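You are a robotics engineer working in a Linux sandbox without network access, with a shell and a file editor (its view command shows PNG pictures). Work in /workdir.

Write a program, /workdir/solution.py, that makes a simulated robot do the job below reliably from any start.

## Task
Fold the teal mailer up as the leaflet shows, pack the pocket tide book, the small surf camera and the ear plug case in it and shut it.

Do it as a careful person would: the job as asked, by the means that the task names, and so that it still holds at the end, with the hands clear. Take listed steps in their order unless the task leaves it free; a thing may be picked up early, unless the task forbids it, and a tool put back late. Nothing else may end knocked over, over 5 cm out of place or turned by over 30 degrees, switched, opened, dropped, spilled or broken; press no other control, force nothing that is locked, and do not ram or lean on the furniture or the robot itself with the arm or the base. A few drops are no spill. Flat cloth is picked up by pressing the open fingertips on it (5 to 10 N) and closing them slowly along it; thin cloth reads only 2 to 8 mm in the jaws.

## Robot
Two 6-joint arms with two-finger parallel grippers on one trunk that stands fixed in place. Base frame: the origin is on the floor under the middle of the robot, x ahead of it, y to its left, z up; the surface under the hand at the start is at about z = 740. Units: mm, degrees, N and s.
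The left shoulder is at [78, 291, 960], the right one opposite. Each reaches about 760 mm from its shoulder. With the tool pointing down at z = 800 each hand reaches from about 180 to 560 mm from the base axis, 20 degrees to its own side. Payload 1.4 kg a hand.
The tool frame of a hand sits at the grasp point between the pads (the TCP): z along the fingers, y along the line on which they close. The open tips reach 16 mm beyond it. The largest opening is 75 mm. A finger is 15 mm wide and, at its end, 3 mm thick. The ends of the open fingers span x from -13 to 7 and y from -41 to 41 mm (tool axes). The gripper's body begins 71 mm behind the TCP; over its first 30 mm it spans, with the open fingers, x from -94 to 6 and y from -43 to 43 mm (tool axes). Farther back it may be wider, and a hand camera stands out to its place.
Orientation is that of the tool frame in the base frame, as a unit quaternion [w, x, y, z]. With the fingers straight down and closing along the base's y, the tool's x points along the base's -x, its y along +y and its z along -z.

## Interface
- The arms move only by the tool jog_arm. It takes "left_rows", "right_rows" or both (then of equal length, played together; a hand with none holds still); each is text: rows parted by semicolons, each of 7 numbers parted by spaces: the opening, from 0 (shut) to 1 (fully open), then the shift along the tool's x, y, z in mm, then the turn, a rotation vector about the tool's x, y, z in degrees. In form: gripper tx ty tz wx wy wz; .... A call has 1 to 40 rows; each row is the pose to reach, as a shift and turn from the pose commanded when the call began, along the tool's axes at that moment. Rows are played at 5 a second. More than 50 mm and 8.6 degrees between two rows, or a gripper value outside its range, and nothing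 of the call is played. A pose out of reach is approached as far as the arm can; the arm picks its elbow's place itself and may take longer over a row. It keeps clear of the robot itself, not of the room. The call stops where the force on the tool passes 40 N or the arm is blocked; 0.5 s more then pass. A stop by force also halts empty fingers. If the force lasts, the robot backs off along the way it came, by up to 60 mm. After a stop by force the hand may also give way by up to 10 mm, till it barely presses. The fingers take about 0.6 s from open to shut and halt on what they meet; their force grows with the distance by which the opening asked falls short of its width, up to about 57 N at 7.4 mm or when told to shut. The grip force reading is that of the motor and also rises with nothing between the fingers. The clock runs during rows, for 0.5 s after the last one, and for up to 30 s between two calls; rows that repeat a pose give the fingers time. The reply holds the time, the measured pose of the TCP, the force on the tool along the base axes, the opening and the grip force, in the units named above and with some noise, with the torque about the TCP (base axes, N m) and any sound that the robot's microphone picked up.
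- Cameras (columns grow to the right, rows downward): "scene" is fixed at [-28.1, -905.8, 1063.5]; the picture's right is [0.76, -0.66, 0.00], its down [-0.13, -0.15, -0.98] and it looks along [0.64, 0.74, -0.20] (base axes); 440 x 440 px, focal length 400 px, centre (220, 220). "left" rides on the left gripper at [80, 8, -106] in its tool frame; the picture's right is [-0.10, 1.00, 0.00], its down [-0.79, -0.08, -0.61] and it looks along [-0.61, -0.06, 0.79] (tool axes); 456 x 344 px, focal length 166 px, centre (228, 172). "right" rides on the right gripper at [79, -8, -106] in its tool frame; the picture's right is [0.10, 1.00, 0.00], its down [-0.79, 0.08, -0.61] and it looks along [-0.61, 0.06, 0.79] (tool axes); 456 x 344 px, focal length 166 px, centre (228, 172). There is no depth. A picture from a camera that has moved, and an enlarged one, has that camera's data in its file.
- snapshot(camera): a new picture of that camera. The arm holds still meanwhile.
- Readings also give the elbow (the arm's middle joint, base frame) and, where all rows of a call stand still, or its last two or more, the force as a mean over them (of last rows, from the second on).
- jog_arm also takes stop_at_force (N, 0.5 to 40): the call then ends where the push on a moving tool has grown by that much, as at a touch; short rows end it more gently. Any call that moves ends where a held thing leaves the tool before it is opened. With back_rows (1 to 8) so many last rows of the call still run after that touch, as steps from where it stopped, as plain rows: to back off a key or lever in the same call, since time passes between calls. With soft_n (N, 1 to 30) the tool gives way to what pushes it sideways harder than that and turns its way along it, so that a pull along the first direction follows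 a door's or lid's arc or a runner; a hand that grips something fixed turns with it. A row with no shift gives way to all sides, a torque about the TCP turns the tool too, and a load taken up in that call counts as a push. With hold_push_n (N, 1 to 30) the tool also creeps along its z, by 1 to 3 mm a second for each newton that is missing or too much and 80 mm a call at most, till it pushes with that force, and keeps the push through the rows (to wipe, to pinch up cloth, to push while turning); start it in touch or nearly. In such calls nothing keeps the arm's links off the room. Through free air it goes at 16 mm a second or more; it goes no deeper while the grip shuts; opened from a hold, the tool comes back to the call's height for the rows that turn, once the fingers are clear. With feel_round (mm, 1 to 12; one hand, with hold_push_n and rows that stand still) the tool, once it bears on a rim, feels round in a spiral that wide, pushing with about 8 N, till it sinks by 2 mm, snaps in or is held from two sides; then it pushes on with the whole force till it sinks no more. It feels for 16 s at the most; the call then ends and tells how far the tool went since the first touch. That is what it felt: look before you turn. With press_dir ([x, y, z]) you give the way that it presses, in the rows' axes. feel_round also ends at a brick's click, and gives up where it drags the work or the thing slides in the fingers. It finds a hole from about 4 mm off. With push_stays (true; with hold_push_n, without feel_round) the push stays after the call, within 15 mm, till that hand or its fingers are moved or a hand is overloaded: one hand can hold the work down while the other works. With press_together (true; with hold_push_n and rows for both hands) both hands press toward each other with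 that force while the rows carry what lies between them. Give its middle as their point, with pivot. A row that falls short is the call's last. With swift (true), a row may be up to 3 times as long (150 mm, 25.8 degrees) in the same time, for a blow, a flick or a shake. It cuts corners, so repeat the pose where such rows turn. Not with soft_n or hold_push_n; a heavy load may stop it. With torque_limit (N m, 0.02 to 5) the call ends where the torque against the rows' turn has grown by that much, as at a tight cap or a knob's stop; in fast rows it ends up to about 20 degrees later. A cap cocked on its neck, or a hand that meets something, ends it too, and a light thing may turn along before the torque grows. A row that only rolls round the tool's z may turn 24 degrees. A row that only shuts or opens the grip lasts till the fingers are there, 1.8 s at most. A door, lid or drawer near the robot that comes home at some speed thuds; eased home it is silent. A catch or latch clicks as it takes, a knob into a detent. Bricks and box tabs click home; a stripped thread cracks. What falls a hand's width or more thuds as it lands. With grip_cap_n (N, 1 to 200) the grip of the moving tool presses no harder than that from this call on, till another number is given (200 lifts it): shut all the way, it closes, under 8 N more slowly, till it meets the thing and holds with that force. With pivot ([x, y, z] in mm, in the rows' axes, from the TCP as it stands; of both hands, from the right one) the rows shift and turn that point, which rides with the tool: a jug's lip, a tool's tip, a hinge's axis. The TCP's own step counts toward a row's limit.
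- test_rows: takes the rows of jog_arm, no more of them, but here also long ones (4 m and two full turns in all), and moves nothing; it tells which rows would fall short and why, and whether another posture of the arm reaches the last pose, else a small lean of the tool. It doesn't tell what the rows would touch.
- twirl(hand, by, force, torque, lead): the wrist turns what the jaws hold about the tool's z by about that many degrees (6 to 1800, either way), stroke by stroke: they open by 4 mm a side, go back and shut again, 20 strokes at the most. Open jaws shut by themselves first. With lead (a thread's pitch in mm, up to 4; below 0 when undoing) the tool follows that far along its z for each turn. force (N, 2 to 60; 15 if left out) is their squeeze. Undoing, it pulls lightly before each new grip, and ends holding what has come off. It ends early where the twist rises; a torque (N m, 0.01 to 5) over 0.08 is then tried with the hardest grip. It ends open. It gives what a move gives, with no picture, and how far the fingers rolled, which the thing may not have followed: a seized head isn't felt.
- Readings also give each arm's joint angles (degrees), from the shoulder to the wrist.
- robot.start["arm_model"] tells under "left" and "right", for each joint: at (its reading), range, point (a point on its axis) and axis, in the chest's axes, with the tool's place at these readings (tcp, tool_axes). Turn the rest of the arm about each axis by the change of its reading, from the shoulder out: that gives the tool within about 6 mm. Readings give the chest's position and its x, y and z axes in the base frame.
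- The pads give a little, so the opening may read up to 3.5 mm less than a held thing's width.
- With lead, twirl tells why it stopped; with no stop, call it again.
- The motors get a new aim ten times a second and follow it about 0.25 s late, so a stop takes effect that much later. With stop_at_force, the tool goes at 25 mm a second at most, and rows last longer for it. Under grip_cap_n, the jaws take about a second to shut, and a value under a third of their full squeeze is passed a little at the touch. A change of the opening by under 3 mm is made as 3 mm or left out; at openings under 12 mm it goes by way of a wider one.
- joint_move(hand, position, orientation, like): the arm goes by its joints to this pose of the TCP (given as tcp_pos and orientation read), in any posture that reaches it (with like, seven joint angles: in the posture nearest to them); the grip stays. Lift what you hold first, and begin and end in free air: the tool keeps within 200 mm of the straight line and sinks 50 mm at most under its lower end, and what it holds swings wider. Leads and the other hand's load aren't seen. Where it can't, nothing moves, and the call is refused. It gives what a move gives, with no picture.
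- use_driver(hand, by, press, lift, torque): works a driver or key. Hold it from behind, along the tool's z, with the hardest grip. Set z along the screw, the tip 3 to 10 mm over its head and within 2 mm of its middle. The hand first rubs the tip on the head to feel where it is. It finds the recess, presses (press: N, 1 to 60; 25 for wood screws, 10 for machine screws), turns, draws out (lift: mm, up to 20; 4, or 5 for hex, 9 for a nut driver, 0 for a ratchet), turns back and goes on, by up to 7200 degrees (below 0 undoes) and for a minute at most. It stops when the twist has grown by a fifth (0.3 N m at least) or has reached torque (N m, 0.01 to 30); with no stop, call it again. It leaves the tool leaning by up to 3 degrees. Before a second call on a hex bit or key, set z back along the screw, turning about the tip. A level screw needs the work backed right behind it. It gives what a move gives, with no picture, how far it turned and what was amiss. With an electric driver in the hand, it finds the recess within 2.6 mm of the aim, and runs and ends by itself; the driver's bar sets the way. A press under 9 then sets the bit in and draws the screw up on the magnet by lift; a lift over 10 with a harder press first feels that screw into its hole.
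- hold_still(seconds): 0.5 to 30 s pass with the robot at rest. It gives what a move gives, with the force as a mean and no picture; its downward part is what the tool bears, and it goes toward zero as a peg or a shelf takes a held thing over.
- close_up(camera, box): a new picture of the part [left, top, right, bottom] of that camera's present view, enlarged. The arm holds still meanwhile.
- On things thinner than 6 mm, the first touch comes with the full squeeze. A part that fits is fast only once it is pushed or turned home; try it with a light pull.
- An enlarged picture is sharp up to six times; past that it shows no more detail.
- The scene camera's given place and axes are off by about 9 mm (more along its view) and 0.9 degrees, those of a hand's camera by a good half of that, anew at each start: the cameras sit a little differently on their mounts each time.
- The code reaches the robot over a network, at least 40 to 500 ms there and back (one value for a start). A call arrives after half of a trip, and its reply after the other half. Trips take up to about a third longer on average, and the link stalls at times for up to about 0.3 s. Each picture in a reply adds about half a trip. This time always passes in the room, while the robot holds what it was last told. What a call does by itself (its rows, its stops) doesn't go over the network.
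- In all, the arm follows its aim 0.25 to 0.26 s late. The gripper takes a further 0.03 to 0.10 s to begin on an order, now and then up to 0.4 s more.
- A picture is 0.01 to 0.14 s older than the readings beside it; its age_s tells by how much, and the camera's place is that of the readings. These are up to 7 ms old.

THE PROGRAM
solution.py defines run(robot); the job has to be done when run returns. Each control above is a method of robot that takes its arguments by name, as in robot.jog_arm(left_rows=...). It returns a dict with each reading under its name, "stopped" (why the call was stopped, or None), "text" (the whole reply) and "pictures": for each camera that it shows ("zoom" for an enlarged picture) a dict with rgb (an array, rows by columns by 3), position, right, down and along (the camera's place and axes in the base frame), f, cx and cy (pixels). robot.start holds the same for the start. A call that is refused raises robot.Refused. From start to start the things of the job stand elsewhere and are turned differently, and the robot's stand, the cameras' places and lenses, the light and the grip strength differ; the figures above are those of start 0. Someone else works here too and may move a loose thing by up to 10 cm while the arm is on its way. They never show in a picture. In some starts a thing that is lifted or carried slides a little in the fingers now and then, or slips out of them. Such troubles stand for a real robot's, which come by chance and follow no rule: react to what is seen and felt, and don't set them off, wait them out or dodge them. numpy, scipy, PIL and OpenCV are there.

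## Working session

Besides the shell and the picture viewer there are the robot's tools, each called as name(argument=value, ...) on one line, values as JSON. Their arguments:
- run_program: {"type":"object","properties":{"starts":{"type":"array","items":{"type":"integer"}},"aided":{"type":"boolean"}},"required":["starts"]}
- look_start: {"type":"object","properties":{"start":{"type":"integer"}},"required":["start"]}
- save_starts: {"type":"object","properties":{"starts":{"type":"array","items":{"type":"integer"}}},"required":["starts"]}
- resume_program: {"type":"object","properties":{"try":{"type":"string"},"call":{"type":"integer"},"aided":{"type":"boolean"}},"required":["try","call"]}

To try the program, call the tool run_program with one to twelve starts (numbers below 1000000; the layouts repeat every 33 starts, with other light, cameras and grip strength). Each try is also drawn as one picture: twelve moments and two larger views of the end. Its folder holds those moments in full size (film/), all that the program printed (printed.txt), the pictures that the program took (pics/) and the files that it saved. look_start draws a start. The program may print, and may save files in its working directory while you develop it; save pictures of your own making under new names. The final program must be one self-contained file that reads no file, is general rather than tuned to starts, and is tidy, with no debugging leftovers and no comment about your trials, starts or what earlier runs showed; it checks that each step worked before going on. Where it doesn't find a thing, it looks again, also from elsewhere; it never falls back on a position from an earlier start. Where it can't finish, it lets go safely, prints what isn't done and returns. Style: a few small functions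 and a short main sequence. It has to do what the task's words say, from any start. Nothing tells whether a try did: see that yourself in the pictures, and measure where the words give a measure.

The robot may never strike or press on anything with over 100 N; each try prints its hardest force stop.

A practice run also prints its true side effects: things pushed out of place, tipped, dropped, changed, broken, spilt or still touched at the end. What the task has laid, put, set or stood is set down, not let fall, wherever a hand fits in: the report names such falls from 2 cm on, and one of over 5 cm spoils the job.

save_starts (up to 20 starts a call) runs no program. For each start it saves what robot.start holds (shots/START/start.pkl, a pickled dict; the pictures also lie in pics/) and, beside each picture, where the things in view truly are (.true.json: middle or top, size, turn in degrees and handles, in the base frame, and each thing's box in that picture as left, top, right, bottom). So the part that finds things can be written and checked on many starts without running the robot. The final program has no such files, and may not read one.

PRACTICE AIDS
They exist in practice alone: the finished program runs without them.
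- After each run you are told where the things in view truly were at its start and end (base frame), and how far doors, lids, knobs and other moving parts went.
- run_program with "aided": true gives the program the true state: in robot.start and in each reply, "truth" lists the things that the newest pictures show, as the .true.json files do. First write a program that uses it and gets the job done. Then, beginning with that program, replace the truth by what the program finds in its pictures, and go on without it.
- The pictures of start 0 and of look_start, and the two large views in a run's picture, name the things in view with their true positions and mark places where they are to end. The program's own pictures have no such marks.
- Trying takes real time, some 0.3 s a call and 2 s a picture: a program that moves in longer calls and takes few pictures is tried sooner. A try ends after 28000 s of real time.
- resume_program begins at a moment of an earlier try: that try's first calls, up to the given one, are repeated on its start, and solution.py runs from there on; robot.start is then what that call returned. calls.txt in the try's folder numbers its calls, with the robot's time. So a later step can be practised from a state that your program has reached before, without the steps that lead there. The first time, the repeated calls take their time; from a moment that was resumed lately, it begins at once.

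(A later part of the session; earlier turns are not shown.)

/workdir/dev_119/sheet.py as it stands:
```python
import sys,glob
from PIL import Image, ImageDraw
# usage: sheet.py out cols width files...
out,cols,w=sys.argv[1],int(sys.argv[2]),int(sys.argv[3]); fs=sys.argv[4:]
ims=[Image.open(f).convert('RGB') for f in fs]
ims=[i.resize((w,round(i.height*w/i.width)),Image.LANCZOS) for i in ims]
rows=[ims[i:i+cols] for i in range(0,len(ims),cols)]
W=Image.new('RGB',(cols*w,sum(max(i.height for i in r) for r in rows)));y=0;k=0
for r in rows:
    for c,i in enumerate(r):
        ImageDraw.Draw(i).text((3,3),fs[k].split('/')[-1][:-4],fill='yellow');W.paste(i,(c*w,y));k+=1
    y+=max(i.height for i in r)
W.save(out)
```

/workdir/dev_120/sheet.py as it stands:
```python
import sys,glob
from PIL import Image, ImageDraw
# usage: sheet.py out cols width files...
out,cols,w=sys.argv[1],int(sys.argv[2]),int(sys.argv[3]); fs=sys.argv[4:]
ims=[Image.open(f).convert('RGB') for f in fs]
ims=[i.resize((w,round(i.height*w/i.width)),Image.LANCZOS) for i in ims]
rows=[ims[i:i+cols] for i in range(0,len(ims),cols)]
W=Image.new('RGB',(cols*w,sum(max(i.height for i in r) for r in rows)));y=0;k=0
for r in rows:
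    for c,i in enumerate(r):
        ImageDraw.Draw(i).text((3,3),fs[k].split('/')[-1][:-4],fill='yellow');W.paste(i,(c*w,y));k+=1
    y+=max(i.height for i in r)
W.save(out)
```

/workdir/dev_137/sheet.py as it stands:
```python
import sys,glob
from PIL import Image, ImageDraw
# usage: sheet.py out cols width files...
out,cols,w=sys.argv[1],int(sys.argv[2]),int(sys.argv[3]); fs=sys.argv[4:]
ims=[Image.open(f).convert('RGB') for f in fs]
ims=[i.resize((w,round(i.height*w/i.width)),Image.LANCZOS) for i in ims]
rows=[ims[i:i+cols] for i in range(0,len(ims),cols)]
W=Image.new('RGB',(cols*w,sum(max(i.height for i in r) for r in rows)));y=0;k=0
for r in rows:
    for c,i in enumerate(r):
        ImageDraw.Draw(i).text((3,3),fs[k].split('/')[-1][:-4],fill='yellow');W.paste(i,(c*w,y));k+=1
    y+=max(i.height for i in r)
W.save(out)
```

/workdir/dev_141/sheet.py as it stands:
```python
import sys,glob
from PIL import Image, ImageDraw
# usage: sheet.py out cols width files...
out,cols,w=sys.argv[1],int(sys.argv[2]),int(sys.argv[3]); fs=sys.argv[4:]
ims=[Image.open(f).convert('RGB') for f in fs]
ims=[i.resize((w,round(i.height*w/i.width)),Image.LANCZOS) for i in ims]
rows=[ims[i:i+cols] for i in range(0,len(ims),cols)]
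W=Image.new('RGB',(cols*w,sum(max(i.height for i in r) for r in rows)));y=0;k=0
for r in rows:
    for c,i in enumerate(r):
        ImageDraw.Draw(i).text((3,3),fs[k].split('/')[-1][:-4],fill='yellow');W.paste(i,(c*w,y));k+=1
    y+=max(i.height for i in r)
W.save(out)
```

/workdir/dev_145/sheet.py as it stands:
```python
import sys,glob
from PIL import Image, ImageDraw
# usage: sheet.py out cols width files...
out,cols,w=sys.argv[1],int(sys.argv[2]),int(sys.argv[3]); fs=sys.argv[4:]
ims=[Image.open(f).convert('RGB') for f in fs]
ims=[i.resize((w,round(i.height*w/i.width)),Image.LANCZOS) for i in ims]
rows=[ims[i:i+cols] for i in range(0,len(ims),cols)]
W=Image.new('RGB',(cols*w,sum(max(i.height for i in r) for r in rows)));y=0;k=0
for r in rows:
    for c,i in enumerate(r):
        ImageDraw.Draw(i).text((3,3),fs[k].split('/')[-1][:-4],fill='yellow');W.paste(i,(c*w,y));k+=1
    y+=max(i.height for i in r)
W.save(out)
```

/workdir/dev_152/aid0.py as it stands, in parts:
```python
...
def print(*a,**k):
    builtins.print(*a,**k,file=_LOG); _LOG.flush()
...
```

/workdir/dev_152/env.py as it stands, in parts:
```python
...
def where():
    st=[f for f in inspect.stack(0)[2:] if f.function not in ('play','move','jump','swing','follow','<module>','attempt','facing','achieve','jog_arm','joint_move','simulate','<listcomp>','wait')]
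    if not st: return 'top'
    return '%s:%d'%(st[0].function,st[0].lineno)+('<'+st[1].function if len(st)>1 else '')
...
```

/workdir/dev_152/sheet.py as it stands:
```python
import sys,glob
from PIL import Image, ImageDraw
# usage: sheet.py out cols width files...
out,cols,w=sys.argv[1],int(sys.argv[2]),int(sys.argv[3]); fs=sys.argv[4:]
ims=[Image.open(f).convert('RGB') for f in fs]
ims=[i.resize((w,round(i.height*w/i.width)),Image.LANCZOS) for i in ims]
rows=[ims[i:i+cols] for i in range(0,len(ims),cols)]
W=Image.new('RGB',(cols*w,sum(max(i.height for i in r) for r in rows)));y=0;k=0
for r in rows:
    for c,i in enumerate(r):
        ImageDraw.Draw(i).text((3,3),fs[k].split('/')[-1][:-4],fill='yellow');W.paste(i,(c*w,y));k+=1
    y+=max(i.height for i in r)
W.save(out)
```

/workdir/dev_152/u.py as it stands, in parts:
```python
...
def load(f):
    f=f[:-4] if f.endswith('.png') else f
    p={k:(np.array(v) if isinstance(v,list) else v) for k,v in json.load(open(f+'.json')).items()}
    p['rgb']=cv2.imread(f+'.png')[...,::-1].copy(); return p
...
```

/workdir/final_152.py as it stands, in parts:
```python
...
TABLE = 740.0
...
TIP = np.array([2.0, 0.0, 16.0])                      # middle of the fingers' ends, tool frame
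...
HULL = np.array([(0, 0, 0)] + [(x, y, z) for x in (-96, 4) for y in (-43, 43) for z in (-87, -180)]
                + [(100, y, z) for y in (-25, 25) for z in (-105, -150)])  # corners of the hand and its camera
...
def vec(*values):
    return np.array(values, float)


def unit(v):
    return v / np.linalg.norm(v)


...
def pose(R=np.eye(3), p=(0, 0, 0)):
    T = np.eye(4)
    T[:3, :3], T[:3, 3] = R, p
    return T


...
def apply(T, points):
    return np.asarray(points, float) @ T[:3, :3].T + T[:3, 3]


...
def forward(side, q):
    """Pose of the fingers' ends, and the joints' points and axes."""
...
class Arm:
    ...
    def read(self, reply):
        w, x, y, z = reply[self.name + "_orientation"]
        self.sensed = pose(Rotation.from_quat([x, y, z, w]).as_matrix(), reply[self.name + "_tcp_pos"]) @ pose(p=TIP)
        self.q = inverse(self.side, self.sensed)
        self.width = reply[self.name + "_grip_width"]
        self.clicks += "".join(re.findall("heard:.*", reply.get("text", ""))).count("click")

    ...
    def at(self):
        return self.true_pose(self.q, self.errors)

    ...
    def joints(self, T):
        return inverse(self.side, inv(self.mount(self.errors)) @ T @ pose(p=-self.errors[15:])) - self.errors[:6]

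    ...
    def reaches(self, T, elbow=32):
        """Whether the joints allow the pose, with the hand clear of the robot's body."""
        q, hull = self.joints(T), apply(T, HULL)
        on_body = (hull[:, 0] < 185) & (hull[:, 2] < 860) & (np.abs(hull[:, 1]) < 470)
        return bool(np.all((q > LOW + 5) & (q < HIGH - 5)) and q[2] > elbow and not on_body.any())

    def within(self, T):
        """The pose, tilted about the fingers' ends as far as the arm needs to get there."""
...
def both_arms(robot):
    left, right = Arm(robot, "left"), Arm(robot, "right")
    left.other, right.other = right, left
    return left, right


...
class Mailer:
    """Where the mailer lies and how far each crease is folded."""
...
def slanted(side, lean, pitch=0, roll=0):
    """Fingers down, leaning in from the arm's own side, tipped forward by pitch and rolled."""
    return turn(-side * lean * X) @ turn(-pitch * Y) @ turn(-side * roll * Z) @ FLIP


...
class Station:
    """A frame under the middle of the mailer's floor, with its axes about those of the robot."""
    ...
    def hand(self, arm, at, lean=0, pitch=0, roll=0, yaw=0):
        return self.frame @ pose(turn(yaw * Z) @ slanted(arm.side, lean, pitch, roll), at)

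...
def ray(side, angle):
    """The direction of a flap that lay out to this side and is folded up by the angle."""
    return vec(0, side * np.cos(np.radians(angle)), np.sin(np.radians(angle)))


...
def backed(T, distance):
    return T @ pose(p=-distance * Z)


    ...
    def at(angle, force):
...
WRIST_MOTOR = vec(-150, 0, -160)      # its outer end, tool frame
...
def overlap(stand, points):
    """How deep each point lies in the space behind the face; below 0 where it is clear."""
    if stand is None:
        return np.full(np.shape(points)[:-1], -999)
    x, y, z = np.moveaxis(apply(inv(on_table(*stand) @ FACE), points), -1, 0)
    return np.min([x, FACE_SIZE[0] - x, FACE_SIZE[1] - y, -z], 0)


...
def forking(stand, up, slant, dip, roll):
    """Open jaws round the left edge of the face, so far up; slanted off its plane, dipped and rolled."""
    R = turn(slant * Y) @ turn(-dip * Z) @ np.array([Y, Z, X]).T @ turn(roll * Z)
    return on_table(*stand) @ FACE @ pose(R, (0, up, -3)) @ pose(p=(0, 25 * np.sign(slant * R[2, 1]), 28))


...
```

```bash
cd /workdir; cat dev/leaf.py | sed -n 1,60p; cat dev/ed.py; ls runs/153_start633/pics | sort -n | tail -12 | tr '\n' ' '
```

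```text
import sys,glob,json,os,numpy as np,cv2
from scipy.optimize import least_squares
def cam(d):
    j=json.load(open(d+'/pics/000_scene.json')); return np.array(j['position']),np.array([j['right'],j['down'],j['along']]),j['f']*400/440
def frame(f): return cv2.imread(f)[:,120:520]
def proj(c,P):
    q=(P-c[0])@c[1].T; return q[...,:2]/q[...,2:]*c[2]+199.5
def ray(c,uv): return np.array([(uv[0]-199.5)/c[2],(uv[1]-199.5)/c[2],1])@c[1]
c0=cam('/workdir/runs/137_start339')
px=lambda u,v:(200+u/4-0.5,40+v/4-0.5)
def ontab(uv,z=742):
    r=ray(c0,uv); return c0[0]+r*(z-c0[0][2])/r[2]
BL,BR=ontab(px(145,592)),ontab(px(620,1088)); ex=(BR-BL)/np.linalg.norm(BR-BL); W=np.linalg.norm(BR-BL)
r=ray(c0,px(419,104)); TL=c0[0]+r*((BL-c0[0])@ex)/(r@ex); H=np.linalg.norm(TL-BL); lean=np.arcsin((TL-BL)[2]/H)
def pts(p,st):
    a=np.radians(p[2]); ex=np.array([np.cos(a),np.sin(a),0]); n=np.array([-ex[1],ex[0],0]); up=n*np.cos(lean)+np.array([0,0,np.sin(lean)])
    st=np.asarray(st,float); return np.array([p[0],p[1],742+H/2*np.sin(lean)])+(st[...,:1]-W/2)*ex+(st[...,1:]-H/2)*up
mid=BL+(BR-BL)/2+(TL-BL)/2; p0=[mid[0],mid[1],np.degrees(np.arctan2(ex[1],ex[0]))]
S,T=np.meshgrid(np.arange(0,W,2.),np.arange(0,H,2.)); ST=np.stack([S,T],-1)
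def rect(c,im,p):
    uv=proj(c,pts(p,ST)).astype('f4'); g=cv2.cvtColor(im,cv2.COLOR_BGR2GRAY).astype('f4')
    ok=(uv>1).all(-1)&(uv<398).all(-1); return cv2.remap(g,uv[...,0],uv[...,1],cv2.INTER_LINEAR),ok
TP,TOK=rect(c0,frame('/workdir/runs/137_start339/film/11_1644s.png'),p0)
def score(c,im,p,b):
    g,ok=rect(c,im,p); ok=ok&TOK
    if ok.sum()<0.3*TOK.sum(): return -1
    a=cv2.GaussianBlur(g,(0,0),b)[ok]; t=cv2.GaussianBlur(TP,(0,0),b)[ok]
    return np.corrcoef(a,t)[0,1]
def fit(c,im,p=None):
    from scipy.optimize import minimize
    if p is None:
        cand=sorted([(score(c,im,[x,y,a],5),x,y,a) for x in range(560,900,20) for y in range(-560,-200,24) for a in (-90,-105,-75)],reverse=True)[:4]
        cand=[k[1:] for k in cand]
    else: cand=[np.array(p)+d for d in ([0,0,0],[20,0,4],[40,0,8],[20,0,-4],[20,-20,0])]
    best=None
    for q in cand:
        for b in (4,1):
            q=np.array(q,float); r=minimize(lambda p:-score(c,im,p,b),q,method='Nelder-Mead',options=dict(xatol=.2,fatol=1e-4,initial_simplex=q+np.array([[0,0,0],[b*2,0,0],[0,b*2,0],[0,0,b]]))); q=r.x
        if best is None or r.fun<best.fun: best=r
    return best.x,-best.fun
def one(d):
    c=cam(d); fs=sorted(glob.glob(d+'/film/*.png'))
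    a,sa=fit(c,frame(fs[0])); b,sb=fit(c,frame(fs[-1]),a)
    bl=pts(a,[0,0]); s=int(d.split('start')[-1])
    return '%s L%2d start %s (%.2f) corner %s  moved %5.1f mm %5.1f deg (%.2f)'%(os.path.basename(d),s%33,np.round(a),sa,np.round(bl[:2]),np.hypot(*(b-a)[:2]),(b-a)[2],sb)
if __name__=='__main__':
    print(BL,BR,TL,W,H,np.degrees(lean),p0)
    from multiprocessing import Pool
    ds=sum([sorted(glob.glob('/workdir/runs/%s_start*'%n)) for n in sys.argv[1:]],[])
    with Pool(4) as P:
        for l in P.imap(one,ds): print(l,flush=True)
def sub(f,a,b,n=1):
    s=open(f).read(); assert a in s,(f,a); open(f,'w').write(s.replace(a,b) if n==0 else s.replace(a,b,n))
def fn(f,name,new):
    """replace a top-level function (or a method when name starts with spaces)"""
    import re
    s=open(f).read(); ind=len(name)-len(name.lstrip()); a=s.index('\n'+' '*ind+'def '+name.strip()+'(')+1
    m=re.search(r'\n\n+(?= {0,%d}\S)'%ind,s[a:]); b=a+m.start() if m else len(s.rstrip('\n'))
    open(f,'w').write(s[:a]+new.strip('\n')+s[b:] if new.strip() else s[:a]+s[b:].lstrip('\n'))
1081_zoom.json 1081_zoom.png 1086_right.json 1086_right.png 1089_right.json 1089_right.png 1093_right.json 1093_right.png 1111_zoom.json 1111_zoom.png 1116_zoom.json 1116_zoom.png 
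```

View /workdir/runs/153_start633/film.png

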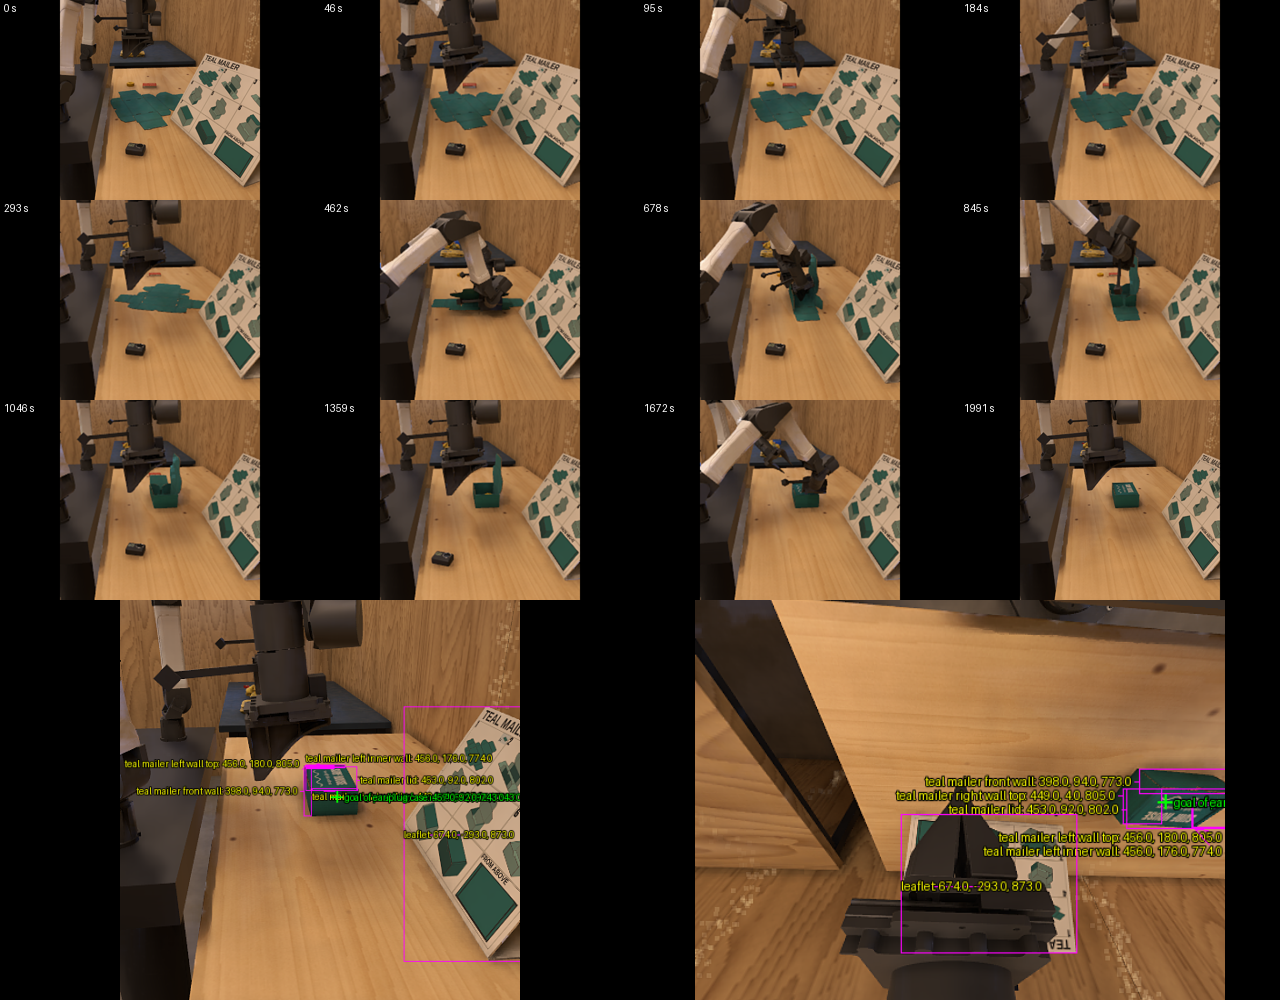

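```bash
cd /workdir; cat > /tmp/h.py <<'E'
import pickle, json, sys, numpy as np, cv2
exec(open('/workdir/final_152.py').read())
start = pickle.load(open('/workdir/shots/633/start.pkl','rb'))
class R: start=start
arms = both_arms(R)
home=vec(470,-115,14); 
for stand in (vec(600,-80,-3), vec(590,-80,-4), vec(580,-90,-4)):
  for a in arms:
    a.stand=None
  way = vec(*(home - stand)[:2], 0)
  slants = [0] * int(abs(way[1]) > abs(way[0])) + list(range(10, 61, 5))
  options = slants, arms, (110, 140, 170, 200, 230), (0, 15, -15), (0, 180, 35, -35, 145, 215)
  n=0; print(stand)
  for slant, arm, up, dip, roll in itertools.product(*options):
    start_ = forking(stand, up, slant, dip, roll)
    loose = pose(p=way) @ start_ if slant else forking(home, up, 0, dip, roll)
    end = pose(p=12 * np.sign(slant) * unit(way)) @ loose
    poses = [backed(start_, 55), start_, end, backed(loose, 55)]
    _, y, z = np.concatenate([apply(T, (HULL + HULL[:, None]).reshape(-1, 3) / 2) for T in poses]).T
    if np.all(z > TABLE + np.where(y > 92 - 120, 90, 25)) and all(arm.reaches(T) for T in poses):
        ab = arm.within(pose(p=(-45, 0, 45)) @ poses[0]); q=arm.joints(ab)
        P = pose(slanted(arm.side, 0, 5), (270, 380 * arm.side, 975)); q0=arm.joints(P)
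        path=np.array([forward(arm.side,qq)[0]@pose(p=-TIP)@[0,0,0,1] for qq in np.linspace(q0,q,30)])[:,:3]
        d=unit(path[-1]-path[0]); dev=np.linalg.norm(np.cross(path-path[0],d),axis=1).max(); sink=min(path[0,2],path[-1,2])-path[:,2].min()
        print(' ',arm.name,slant,up,dip,roll,ab[:3,3].round(),q.round(),'dev %.0f sink %.0f'%(dev,sink)); n+=1
        if n>9: break
E
python3 /tmp/h.py; grep -h "hook" runs/15[0-2]*/log.txt runs/14[0-9]*/log.txt runs/13[0-9]*/log.txt 2>/dev/null | cut -c1-90 | sort | uniq -c | sort -rn | head -30; grep -l "no way" runs/1[3-5]*/printed.txt runs/1[3-5]*/log.txt 2>/dev/null
```

```text
[600. -80.  -3.]
  left 45 170 -15 145 [616. -77. 957.] [ 26.  48.  85. -36.  69.  53.] dev 131 sink 11
  left 50 110 0 145 [590. -80. 911.] [ 28.  47.  82. -15.  72.  48.] dev 115 sink 0
  left 50 140 -15 145 [600. -79. 932.] [ 28.  47.  92. -40.  77.  52.] dev 133 sink 5
  left 50 170 -15 145 [615. -80. 958.] [ 28.  46.  86. -34.  76.  52.] dev 130 sink 13
  left 55 110 0 145 [590. -83. 911.] [ 30.  46.  82. -13.  79.  48.] dev 115 sink 0
  left 55 140 -15 145 [600. -82. 932.] [ 30.  45.  93. -38.  83.  51.] dev 133 sink 6
  left 55 170 -15 145 [615. -83. 958.] [ 30.  45.  86. -31.  82.  51.] dev 130 sink 14
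  right 55 230 -15 215 [636. -88. 983.] [ 35.  48.  66.   6. 160.  47.] dev 111 sink 4
  left 60 110 0 145 [590. -86. 911.] [ 32.  45.  82. -11.  86.  49.] dev 115 sink 0
  left 60 140 -15 145 [600. -85. 932.] [ 32.  45.  92. -36.  90.  50.] dev 133 sink 7
[590. -80.  -4.]
  left 15 200 -15 -35 [629. -62. 979.] [  23.   61.   82.  -62.   40. -109.] dev 182 sink 28
  left 40 170 -15 145 [606. -75. 957.] [ 24.  49.  85. -39.  62.  55.] dev 133 sink 10
  left 40 200 -15 180 [613. -81. 972.] [ 27.  46.  83. -33.  65.  20.] dev 133 sink 15
  left 45 170 -15 145 [606. -78. 957.] [ 26.  47.  87. -37.  69.  53.] dev 132 sink 12
  left 45 200 -15 180 [613. -84. 972.] [ 29.  44.  84. -31.  71.  19.] dev 132 sink 16
  left 50 110 0 145 [580. -81. 911.] [ 28.  45.  84. -16.  72.  47.] dev 115 sink 0
  left 50 140 -15 145 [590. -80. 932.] [ 29.  46.  94. -41.  76.  52.] dev 133 sink 6
  left 50 170 -15 145 [605. -81. 958.] [ 28.  45.  88. -35.  75.  52.] dev 131 sink 14
  left 50 200 -15 180 [613. -87. 972.] [ 31.  43.  84. -29.  78.  17.] dev 132 sink 16
  right 50 230 -15 215 [626. -87. 983.] [ 37.  52.  57.  21. 167.  55.] dev 112 sink 0
[580. -90.  -4.]
  left 15 200 -15 -35 [619. -72. 979.] [  24.   60.   84.  -63.   41. -109.] dev 185 sink 29
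  left 35 170 -15 145 [597. -82. 957.] [ 24.  51.  84. -42.  58.  57.] dev 138 sink 8
  left 35 200 -15 180 [604. -88. 971.] [ 26.  47.  83. -37.  60.  22.] dev 137 sink 14
  left 35 230 -15 215 [617. -89. 982.] [ 28.  45.  82. -35.  62. -12.] dev 138 sink 21
  left 40 170 -15 145 [596. -85. 957.] [ 26.  48.  87. -40.  64.  55.] dev 136 sink 11
  left 40 200 -15 180 [603. -91. 972.] [ 28.  45.  85. -34.  66.  20.] dev 136 sink 16
  left 40 230 -15 215 [616. -92. 983.] [ 30.  44.  83. -32.  69. -14.] dev 137 sink 22
  left 45 110 0 145 [571. -88. 911.] [ 28.  46.  85. -18.  67.  48.] dev 118 sink 0
  left 45 170 -15 145 [596. -88. 957.] [ 28.  46.  89. -38.  70.  53.] dev 134 sink 14
  left 45 200 -15 180 [603. -94. 972.] [ 30.  44.  85. -32.  73.  19.] dev 135 sink 17
      1   hook right 55 110 0 0 [-87.  20.   0.]
      1   hook right 35 140 0 215 [-42.  -9.   0.]
      1   hook right 35 110 0 180 [-55. -14.   0.]
      1   hook right 30 110 0 180 [-83. -34.   0.]
      1   hook left 55 110 -15 145 [-83.  -5.   0.]
      1   hook left 50 140 -15 215 [-66.  -1.   0.]
      1   hook left 40 170 -15 145 [-154.  -27.    0.]
      1   hook left 40 110 -15 145 [-105.  -28.    0.]
      1   hook left 35 170 -15 145 [-66. -24.   0.]
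      1   hook left 35 110 -15 145 [-92. -24.   0.]
      1   hook left 25 170 -15 145 [-140.  -31.    0.]
      1   hook left 10 140 0 180 [-45. -31.   0.]
      1   hook left 10 140 0 145 [-14.  31.   0.]
      1   hook left 0 170 15 145 [-6. 26.  0.]
      1   hook left 0 170 0 215 [-7. 26.  0.]
      1   hook left 0 140 15 215 [15. 19.  0.]
      1   hook left 0 140 15 215 [-23.  13.   0.]
runs/153_start628/printed.txt
runs/153_start633/printed.txt
runs/153_start642/printed.txt
```

```bash
cd /workdir; cat dev/lid.py; awk 'NR>640 && NR<800 {printf "%s:%s:%s ", $1,$2,substr($4,1,2)}' runs/153_start642/calls.txt
```

```text
# ---------------------------------------------------------------- the lid

HINGE = vec(54.8, 0, 64.4)      # of the lid, in a station's frame


def forward_by(angle):
    """The direction of a flap that stood upright and is folded toward the front by the angle."""
    return turn(-angle * Y) @ Z


def hold_wall(arm, station, force=12):
    """Grip the side wall near its front end and press the mailer down by it."""
    T = station.hand(arm, (-28, arm.side * 87.4, 39), 0, 53)
    arm.jump(raised(T, 70))
    arm.move((raised(T, 45), 34), rest=0)
    arm.move((T, 34), (T, 0), speed=60, rest=3)
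    for _ in range(2):      # the firm hold can read as a blocked arm
        if not arm.move((T, 0, -force * Z), speed=30, may_stop=True)["stopped"]:
            break


def release_wall(arm):
    arm.move(raised(arm.aim, 0), speed=40, rest=0)
    arm.move((arm.aim, 34), rest=2)
    lift(arm)


def fold_tuck(arm, station, start, peak):
    """Take the tuck flap from the side and turn it as far as the wrist rolls; the outer finger then bends it on."""
    def at(angle, opening=0, gap=0, force=0 * Z, out=0):
        crease = station.frame @ pose(turn(-angle * Y), HINGE + 104.7 * Z)
        behind = turn(max(angle - 106, 0) * Y)
        place = vec(0, arm.side * (52 + out), 42 + max(angle - 106, 0) / 8) - gap / 2 * behind @ X
        return crease @ pose(behind @ slanted(arm.side, 91 - out / 7, 0, 90), place), opening + gap, station.way(force)

    arm.jump(at(start, out=130)[0])
    arm.move(at(start, 40, out=110), at(start, 40), rest=0)
    arm.move(at(start), rest=3)
    arm.move(*[at(angle, force=1.5 * X) for angle in np.linspace(start + 10, 106, 9)], speed=100)
    arm.follow(*[at(angle, 0, 22, 3 * forward_by(205)) for angle in np.linspace(110, peak, 4)], limit=2)
    arm.wait(8)
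    arm.move(at(125, 0, 22), at(106, 0, 22), at(90, 30), at(78, 36), at(78, 36, out=110), speed=100, rest=0)


def fold_wing(arm, station, peak):
    """Push a wing of the upright lid in, far enough past square that it stays."""
    def at(angle, force):
        c, s = np.cos(np.radians(angle)), np.sin(np.radians(angle))
        along, push = vec(-s, arm.side * c, 0), vec(-c, -arm.side * s, 0)
        late = np.clip((angle - 85) / 60, 0, 1)
        slant = (62 - 4 * late, 4 + 6 * late, 0, 45 * late * arm.side)
        root = vec(HINGE[0] - 1.5 * force * c, arm.side * 79.6, 116 - angle / 20)
        radius = np.interp(angle, (10, 40, 75, 110), (40, 45, 45, 40))
        return station.hand(arm, root + radius * along - 5 * push, *slant), 0, station.way(force * (push + 0.3 * max(c, 0) * Z))

    start = station.hand(arm, (HINGE[0] + 30, arm.side * 120, 116), 62, 4)
    arm.jump(raised(backed(start, 70), 10))
    arm.move((backed(start, 50), 0), start, at(-5, 0), rest=0)
    arm.follow(*[at(angle, 3) for angle in (10, 30, 48, 64, 80, *np.linspace(100, peak, 4))], speed=80, limit=5, pushes=3)
    arm.wait(8)
    arm.move(*[at(angle, 0) for angle in (140, 115, 90, 65)], backed(at(65, 0)[0], 60), speed=110, rest=0)


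def press_lid(arm, station, *way):
    """Take the fingers' ends along (angle of the lid, push) on the lid's outer face."""
    arm.move(*[(station.hand(arm, HINGE + 78 * forward_by(lid) + 2 * forward_by(lid - 90) + 45 * arm.side * Y, 50), 0,
                station.way(push * forward_by(lid + 90))) for lid, push in way], speed=45)


def lead_tuck(arm, station, lid, tuck):
    """Pinch lid and tuck flap together and lead the flap in behind the front wall, while the other hand steadies the mailer."""
    def pinching(lid, tuck, pitch, clear, force):
        crease = HINGE + 104.7 * forward_by(lid) + 15 * arm.side * Y
        front = crease + 43 * forward_by(lid + tuck) + 2 * forward_by(lid + tuck - 90)
        out, across = forward_by(lid - 90), forward_by(pitch - 90)
        opening = min((clear + 1.5 - (front - HINGE) @ out) / (across @ out), 72)
        T = pose(turn(-pitch * Y) @ slanted(arm.side, 20, 0, 90), front + opening / 2 * across)
        return station.frame @ T, opening, station.way(force)

    def carry(*angles):
        for angle in angles:
            force = 2.9 * forward_by(angle + 90) - (2 - angle / 50) * forward_by(angle)
            arm.move(pinching(angle, 116, angle - 15, 0, force), speed=50)

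    other, upright = arm.other, lid < 25
    on_wall = station.hand(other, (-25, other.side * 80, 71), 68)
    if upright:
        touch(other, on_wall, -8 * Z, above=40)
    first, opening, _ = pinching(lid, min(tuck, 88) - 15, max(lid - 35, 8), 20, 0 * Z)
    arm.jump(raised(first, 30))
    arm.move((raised(first, 25), opening), first, rest=0)
    lid = min(lid, 40)
    closing = (85, 35, 4, 10, 0.5), (98, 28, 0, 4, 1.5), (110, 22, -4, 1, 2), (116, 17, -8, 0, 2)
    arm.move(*[pinching(lid, angle, max(lid - behind, pitch), clear, force * forward_by(192))
               for angle, behind, pitch, clear, force in closing], speed=50)
    if upright:
        carry(*np.linspace(lid + 10, 37, 3))
        other.move(raised(on_wall, 10), backed(raised(on_wall, 25), 60), speed=80, rest=0)
    carry(49, 61)
    other.jump(station.hand(other, (20, 150 * other.side, 175), 50), 0.5)
    press_lid(other, station, (40, 0), (50, 0), (60, 3), (67, 3.5))
    arm.move((backed(arm.at, 6), arm.opening + 8), speed=40, rest=2)
    arm.move(raised(backed(arm.aim, 15), 5), raised(backed(arm.aim, 70), 20), speed=60)


def shut_lid(arm, station, lid, tuck):
    """Press the lid home, once its flap is in; tell whether it went all the way down."""
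    if lid < 60:
        lead_tuck(arm.other, station, lid, tuck)
    else:
        arm.jump(station.hand(arm, (20, 150 * arm.side, 175), 50), 0.5)
        press_lid(arm, station, (40, 0), (50, 0), (62, 1))
    press_lid(arm, station, (78, 4), (91, 5), (91, 9))
    arm.wait(20)
    home = arm.at[2, 3] < TABLE + 71
    lift(arm)
    return home
641:1095.0:jo 642:1096.7:jo 643:1098.7:jo 644:1100.3:jo 645:1101.4:jo 646:1103.7:jo 647:1105.3:jo 648:1107.1:ho 649:1107.1:cl 650:1108.5:jo 651:1109.5:ho 652:1111.1:jo 653:1112.8:ho 654:1112.9:cl 655:1114.5:jo 656:1115.6:ho 657:1117.5:jo 658:1118.5:ho 659:1121.5:jo 660:1121.6:cl 661:1123.6:jo 662:1125.0:jo 663:1126.0:ho 664:1127.8:jo 665:1128.9:jo 666:1130.7:ho 667:1130.8:cl 668:1131.9:jo 669:1133.0:ho 670:1134.1:jo 671:1136.5:jo 672:1137.5:jo 673:1139.6:jo 674:1140.6:jo 675:1141.6:jo 676:1146.0:jo 677:1147.7:jo 678:1149.3:jo 679:1150.7:jo 680:1151.9:jo 681:1154.2:jo 682:1155.6:jo 683:1156.7:ho 684:1158.0:jo 685:1159.7:ho 686:1159.8:cl 687:1161.2:jo 688:1162.2:ho 689:1163.8:jo 690:1165.6:ho 691:1165.7:cl 692:1167.4:jo 693:1168.5:ho 694:1170.4:jo 695:1171.4:ho 696:1174.4:jo 697:1174.5:cl 698:1176.6:jo 699:1178.0:jo 700:1179.0:ho 701:1180.4:jo 702:1182.1:ho 703:1183.2:jo 704:1185.7:jo 705:1187.3:jo 706:1188.5:jo 707:1190.3:ho 708:1192.3:jo 709:1193.8:jo 710:1200.0:jo 711:1201.2:jo 712:1202.2:jo 713:1203.3:jo 714:1204.3:jo 715:1212.9:ho 716:1216.5:jo 717:1218.2:jo 718:1219.3:ho 719:1220.7:jo 720:1222.0:jo 721:1223.4:jo 722:1224.7:jo 723:1226.5:ho 724:1226.6:cl 725:1227.8:jo 726:1228.9:ho 727:1230.5:jo 728:1232.2:ho 729:1232.3:cl 730:1233.8:jo 731:1234.9:ho 732:1238.6:jo 733:1240.3:ho 734:1241.3:jo 735:1244.3:jo 736:1246.4:jo 737:1248.0:jo 738:1249.6:jo 739:1251.3:ho 740:1253.1:jo 741:1254.7:jo 742:1257.7:jo 743:1258.9:jo 744:1259.8:jo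 745:1260.8:jo 746:1261.8:jo 747:1270.4:ho 748:1273.9:jo 749:1275.6:jo 750:1277.0:jo 751:1277.7:jo 752:1279.1:jo 753:1280.9:jo 754:1282.4:jo 755:1283.5:ho 756:1285.0:jo 757:1286.4:jo 758:1287.4:jo 759:1289.0:jo 760:1290.9:jo 761:1292.3:jo 762:1293.4:ho 763:1294.9:jo 764:1295.7:jo 765:1296.8:ho 766:1298.4:jo 767:1299.2:jo 768:1300.2:ho 769:1301.5:jo 770:1303.2:ho 771:1303.5:cl 772:1304.8:jo 773:1305.9:ho 774:1307.4:jo 775:1309.2:ho 776:1309.3:cl 777:1310.8:jo 778:1311.9:ho 779:1315.6:jo 780:1317.4:ho 781:1317.6:cl 782:1318.9:jo 783:1320.0:ho 784:1321.5:jo 785:1323.2:ho 786:1323.3:cl 787:1324.9:jo 788:1325.9:ho 789:1329.7:jo 790:1331.4:ho 791:1332.4:jo 792:1335.2:jo 793:1336.8:jo 794:1338.2:jo 795:1340.0:ho 796:1341.8:jo 797:1343.0:jo 798:1343.9:jo 799:1344.9:jo 
```

```bash
cd /workdir; cat dev/items.py | sed -n 60,169p; cat dev/aid.py | sed -n 95,152p
```

```text
def gripping(arm, point, yaw, pitch, lean=0):
    """The pose with the pads' middle a little above a point."""
    return pose(turn(yaw * Z) @ slanted(arm.side, lean, pitch), point + 9 * Z) @ pose(p=(1, 0, 5))


def grasp(arm, name, place, packing=False):
    """A pose from which the jaws close on a thing, and the thing's width in them; for packing, as it must be held then."""
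    x, y, yaw = place
    away = arm.polar(place)[0]
    holds = {"book": [(yaw + by, 52) for by in (0, 180)], "case": [(away + by, 46) for by in (0, 45, -45, 90, -90)],
             "camera": [(yaw + by, 58 if by % 180 else 40) for by in ((90, 270) if packing else (0, 90, 180, 270))]}[name]
    holds.sort(key=lambda hold: abs(wrap(hold[0] - away)))
    for skew, lean in [(0, 0)] + ([] if packing else [(skew, lean) for skew in (0, 12, -12, 24, -24) for lean in (0, 8, -8)]):
        for pitch in [PACKING[name][1]] if packing else (0, 10, -10, 20, -20, 30, 38, 45):
            for yaw, width in holds:
                T = gripping(arm, vec(x, y, TABLE + abs(lean) / 3), yaw + skew, pitch, lean)
                if arm.reaches(T) and arm.reaches(raised(T, 35)):
                    return T, width
    return None, 0


def hover(arm, place):
    """Look down on a place from nearby."""
    away, distance = arm.polar(place)
    point = vec(*place[:2], TABLE + 30) - max(distance - 630, 0) * turn(away * Z) @ X
    arm.jump(backed(arm.within(gripping(arm, point, away, 0)), 60))
    return look(arm, (114, 20, 342, 192))


def draw_near(arm, name, place):
    """Press on a thing that lies far off and draw it toward the shoulder; give its new place."""
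    away, distance = arm.polar(place)
    out = turn(away * Z) @ X
    T = pose(turn(away * Z) @ slanted(arm.side, 0, 40), vec(*place[:2], TABLE + SIZES[name][2]) - 8 * out)
    arm.move((arm.aim, 0), rest=3)
    touch(arm, T, -5 * Z, above=45)
    arm.move((pose(p=(510 - distance) * out) @ T, 0, -2 * out - 5 * Z), speed=45, rest=2)
    lift(arm, 50)
    return place + (510 - distance) * out


def alight(arm, T):
    """Go gently down to a pose, and ease off again should the table be in the way; give the pose reached."""
    arm.move(T, speed=18, rest=2)
    arm.move(raised(T, max(arm.at[2, 3] - T[2, 3], 0) + 2), speed=18)
    arm.drag = np.zeros(6)      # else the hand creeps on upward
    return arm.aim


def take(arm, name, T, width):
    """Close the jaws on a thing, make sure by its width that they have it, and lift it."""
    arm.jump(raised(backed(T, 40), 30), 0.5)
    arm.move((raised(backed(T, 10), 14), 75), speed=80, rest=0)
    clear = alight(arm, T)
    arm.move(*[(clear, opening) for opening in np.arange(67, width - 12, -8)], (clear, 0), rest=3)
    if abs(arm.width - width) > 7:
        raise Trouble(f"the {name} was not between the jaws")
    arm.taken_at = T
    arm.move(raised(T, 16), speed=40, rest=0)


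def set_down(arm, T):
    arm.move(raised(T, 5), speed=60, rest=0)
    clear = alight(arm, T)
    arm.taken_at = None
    arm.move(*[(clear, opening) for opening in np.linspace(arm.width + 4, 75, 4)], rest=3)
    lift(arm)


def put_back(arm):
    """Set the held thing down where it was picked up."""
    arm.move(raised(arm.at, TABLE + 100 - arm.at[2, 3]), raised(arm.taken_at, 80), speed=80)
    set_down(arm, arm.taken_at)


def lies_in(name, arm, station, wood):
    """Look down into the mailer; tell whether a thing's colour shows there."""
    length, width, height = SIZES[name]
    arm.jump(station.hand(arm, (-60, arm.side * 20, 215), 0, 10, 60), 0.5)
    arm.move((station.hand(arm, (-10, -arm.side * 22, 150), 0, 8, 90), 0), rest=5)
    view = look(arm, UPPER)
    arm.move(station.hand(arm, (-70, arm.side * 20, 215), 0, 10, 60), rest=0)
    park(arm)
    inside = np.stack(np.meshgrid(range(-44, 47, 2), range(-76, 77, 2), [BOARD + height]), -1)[:, :, 0]
    rgb = view.colours(view.pixels(apply(station.frame, inside)))
    mask = has_colour(name, rgb, wood) & (rgb[..., 1] < 1.2 * rgb[..., 0]) & (rgb[..., 0] > 8)
    share = 4 * cv2.morphologyEx(mask.astype(np.uint8), cv2.MORPH_OPEN, np.ones((3, 3))).sum() / (length * width)
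    note('  share', name, '%.2f' % share, 'v%d' % view.n)
    return share > 0.42


def stow(arm, station, name):
    """Carry the held thing into the mailer and set it down at its place."""
    width, pitch, lean, first, last = PACKING[name]

    def at(place, z):
        z += BOARD + width / 2 * np.sin(np.radians(abs(lean)))
        return station.frame @ gripping(arm, vec(*place, z), 0, pitch, arm.side * lean)

    arm.move(raised(arm.aim, 22), speed=60, rest=0)
    arm.move(at((-40, arm.side * 190), 30), at((-30, arm.side * 170), 80), at(first, 80), speed=150)
    arm.move(at(first, 8), speed=60, rest=0)
    arm.move(at(last, 6), at(last, 0), speed=18)
    arm.taken_at = None
    arm.move((at(last, 0), width + 8), rest=3)
    arm.move(at(last, 30), speed=50, rest=0)
    arm.move(at(first, 85), at((-50, arm.side * 170), 110), speed=150, rest=0)


def angles(robot, *names, tag='', cams=('scene',)):
    s = {}
    for cam in cams:
        T = truth(robot.snapshot(camera=cam)); s.update({short(NAMES[n]): T[n]['now'] for n in NAMES if n in T})
    note(tag, ' '.join('%s%.1f' % (n, v) for n, v in s.items() if n in names))



CONFIG = dict(truth=False, resume=None, until=None)
_VIEWS = []
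def keep(view, reply):
    _LAST['reply'] = reply; true_state(reply)
    view.n = len(_VIEWS); cv2.imwrite('v%03d.png' % view.n, (np.nan_to_num(view.rgb)[..., ::-1].clip(1, 255) * ~np.isnan(view.rgb)).astype(np.uint8))
    _VIEWS.append(dict(at=view.at, f=view.f, centre=view.centre, arm=view.arm.name, q=view.q))
def true_mailer():
    t = _LAST['state']; M = _LAST['G'] @ on_table(t['x'], t['y'], t['yaw'])
    return Mailer(0, 0, 0).but({**t, 'x': M[0, 3], 'y': M[1, 3], 'yaw': yaw_of(M)})
def record(**k):
    _LAST.setdefault('records', []).append(k); pickle.dump((_VIEWS, _LAST['records']), open('data.pkl', 'wb'))
def surveyed(job):
    t = _LAST.get('state')
    if t and 'x' in t: _LAST['G'] = job.mailer.frame @ inv(on_table(t['x'], t['y'], t['yaw']))
    _LAST['on'] = True; _LAST['dot'] = '.'
    note('edge', job.edge, 'wood', job.wood, 'spots', *[None if p is None else p - (apply(_LAST['G'], _LAST['things'][ITEM_NAMES[n]]['centre'])[:2] if 'G' in _LAST and ITEM_NAMES[n] in _LAST['things'] else 0) for n, p in job.places.items()])
def compare(job, views, fit):
    guess, creases = job.mailer.but(job.coming), list(job.coming)
    t = true_mailer() if 'G' in _LAST else None
    record(kind='mailer', views=[v.n for v in views], told=[v.arm.camera(v.q) for v in views], guess=guess.state, before=job.mailer.state, coming=job.coming, creases=creases, fit=fit.state, true=t and t.state)
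    if t is None:
        note(' see (%.0f %.0f %.0f)' % (fit['x'], fit['y'], fit['yaw']), *['%s%.0f' % (short(n), fit[n]) for n in creases]); return fit
    note(' see (%.0f %.0f %.0f) err(%.0f %.0f %.0f)' % (t['x'], t['y'], t['yaw'], fit['x'] - t['x'], fit['y'] - t['y'], wrap(fit['yaw'] - t['yaw'])), *['%s%.0f/%.0f' % (short(n), t[n], fit[n]) for n in creases])
    return t if CONFIG['truth'] else fit
def item_truth(job, name, place):
    t = _LAST['things'].get(ITEM_NAMES[name])
    if not t or 'G' not in _LAST: return
    p = apply(_LAST['G'], t['centre']); yaw = t['yaw'] + yaw_of(_LAST['G'])
    if place is None: return note('  in box', apply(inv(Station(true_mailer()).frame), p), t['yaw'], t['tilt'])
    record(kind='item', name=name, views=[len(_VIEWS) - 1], true=vec(*p[:2], yaw), fit=place, wood=job.wood)
    note('  err', place[:2] - p[:2], '%.0f' % (wrap(2 * (place[2] - yaw)) / 2))
def staged(job, steps):
    """skips to a saved stage on resume, saves the state before each stage, ends early"""
    start = 0
    if CONFIG['resume']:
        d, start = CONFIG['resume']; st = pickle.load(open('/workdir/runs/%s/stage%02d.pkl' % (d, start), 'rb'))
        start += int(d[:3]) < 81 and start > 5
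        for a, c in zip(job.arms, st['cal']): a.errors, a.lens, a.stated = c; a.aim = a.at
        job.mailer, job.edge, job.wood, job.places = Mailer(0, 0, 0).but(st['mailer']), st['edge'], st['wood'], st['places']
        job.stand = st.get('stand'); job.arms[1].stand = st.get('now', job.stand); start += int(d[:3]) < 140 and start > 3
        _LAST.update(st['last']); _LAST['reply'] = job.robot.start
        if CONFIG.get('see'): job.see()
    for k, step in enumerate(steps):
        if k < start: continue
        if CONFIG['until'] and step[0].startswith(CONFIG['until']): return
        if k:
            pickle.dump(dict(cal=[(a.errors, a.lens, a.stated) for a in job.arms], mailer=job.mailer.state, edge=job.edge, wood=job.wood, places=job.places, stand=job.stand, now=job.arms[1].stand,
                             last={n: v for n, v in _LAST.items() if n not in ('reply', 'records')}), open('stage%02d.pkl' % k, 'wb'))
            note('.stage', k, _LAST['reply'].get('time_s', _LAST['t'] + 0.35))
        yield step
```

```bash
cd /workdir; cat > /tmp/h2.py <<'E'
import pickle, json, sys, numpy as np, cv2
exec(open('/workdir/final_152.py').read())
start = pickle.load(open('/workdir/shots/632/start.pkl','rb'))
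class R: start=start
l,r = both_arms(R)
r.errors=vec(-0.6,-0.3,0.7,-0.7,-2.2,-2.5,0.1,1,-0.3,-0.7,-0.5,0,0.6,-0.5,-0.1,2.9,1.9,-5.5)
r.read(dict(right_orientation=[-0.036, -0.027, 0.911, 0.41], right_tcp_pos=[444.4, -44.1, 750.6], right_grip_width=0))
print(r.at[:3,3], apply(r.at,[*HULL,WRIST_MOTOR]).round(), overlap(vec(580,-60,-13.4), apply(r.at,[*HULL,WRIST_MOTOR])).round())
st=Station(Mailer(398,93,6)); print(st.hand(r, vec(30,-54,1.4)+80*ray(-1,5),50)[:3,3], st.hand(r, vec(30,-54,1.4)+100*ray(-1,6),50)[:3,3])
E
python3 /tmp/h2.py; ls runs/155_start632/pics; P=runs/155_start632/pics; python3 dev/sheet.py v/s.png 3 440 $P/*scene.png $P/*right.png | tail -1
```

```text
[439.74716034 -38.31272679 748.66638769] [[ 440.  -38.  749.]
 [ 545. -122.  771.]
 [ 553. -193.  831.]
 [ 540.  -67.  837.]
 [ 548. -138.  897.]
 [ 446. -132.  772.]
 [ 454. -203.  831.]
 [ 440.  -78.  838.]
 [ 448. -148.  897.]
 [ 351. -145.  797.]
 [ 354. -179.  826.]
 [ 348. -113.  836.]
 [ 351. -147.  865.]
 [ 602. -144.  851.]] [-125.  -31.  -40.  -79.  -89. -113. -122. -161. -170. -203. -208. -232.
 -236.  -18.]
[441.81064995 -36.8273236  748.37245942] [443.87577842 -56.47570849 751.85284633]
327_scene.json
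327_scene.png
328_left.json
328_left.png
329_right.json
329_right.png
```

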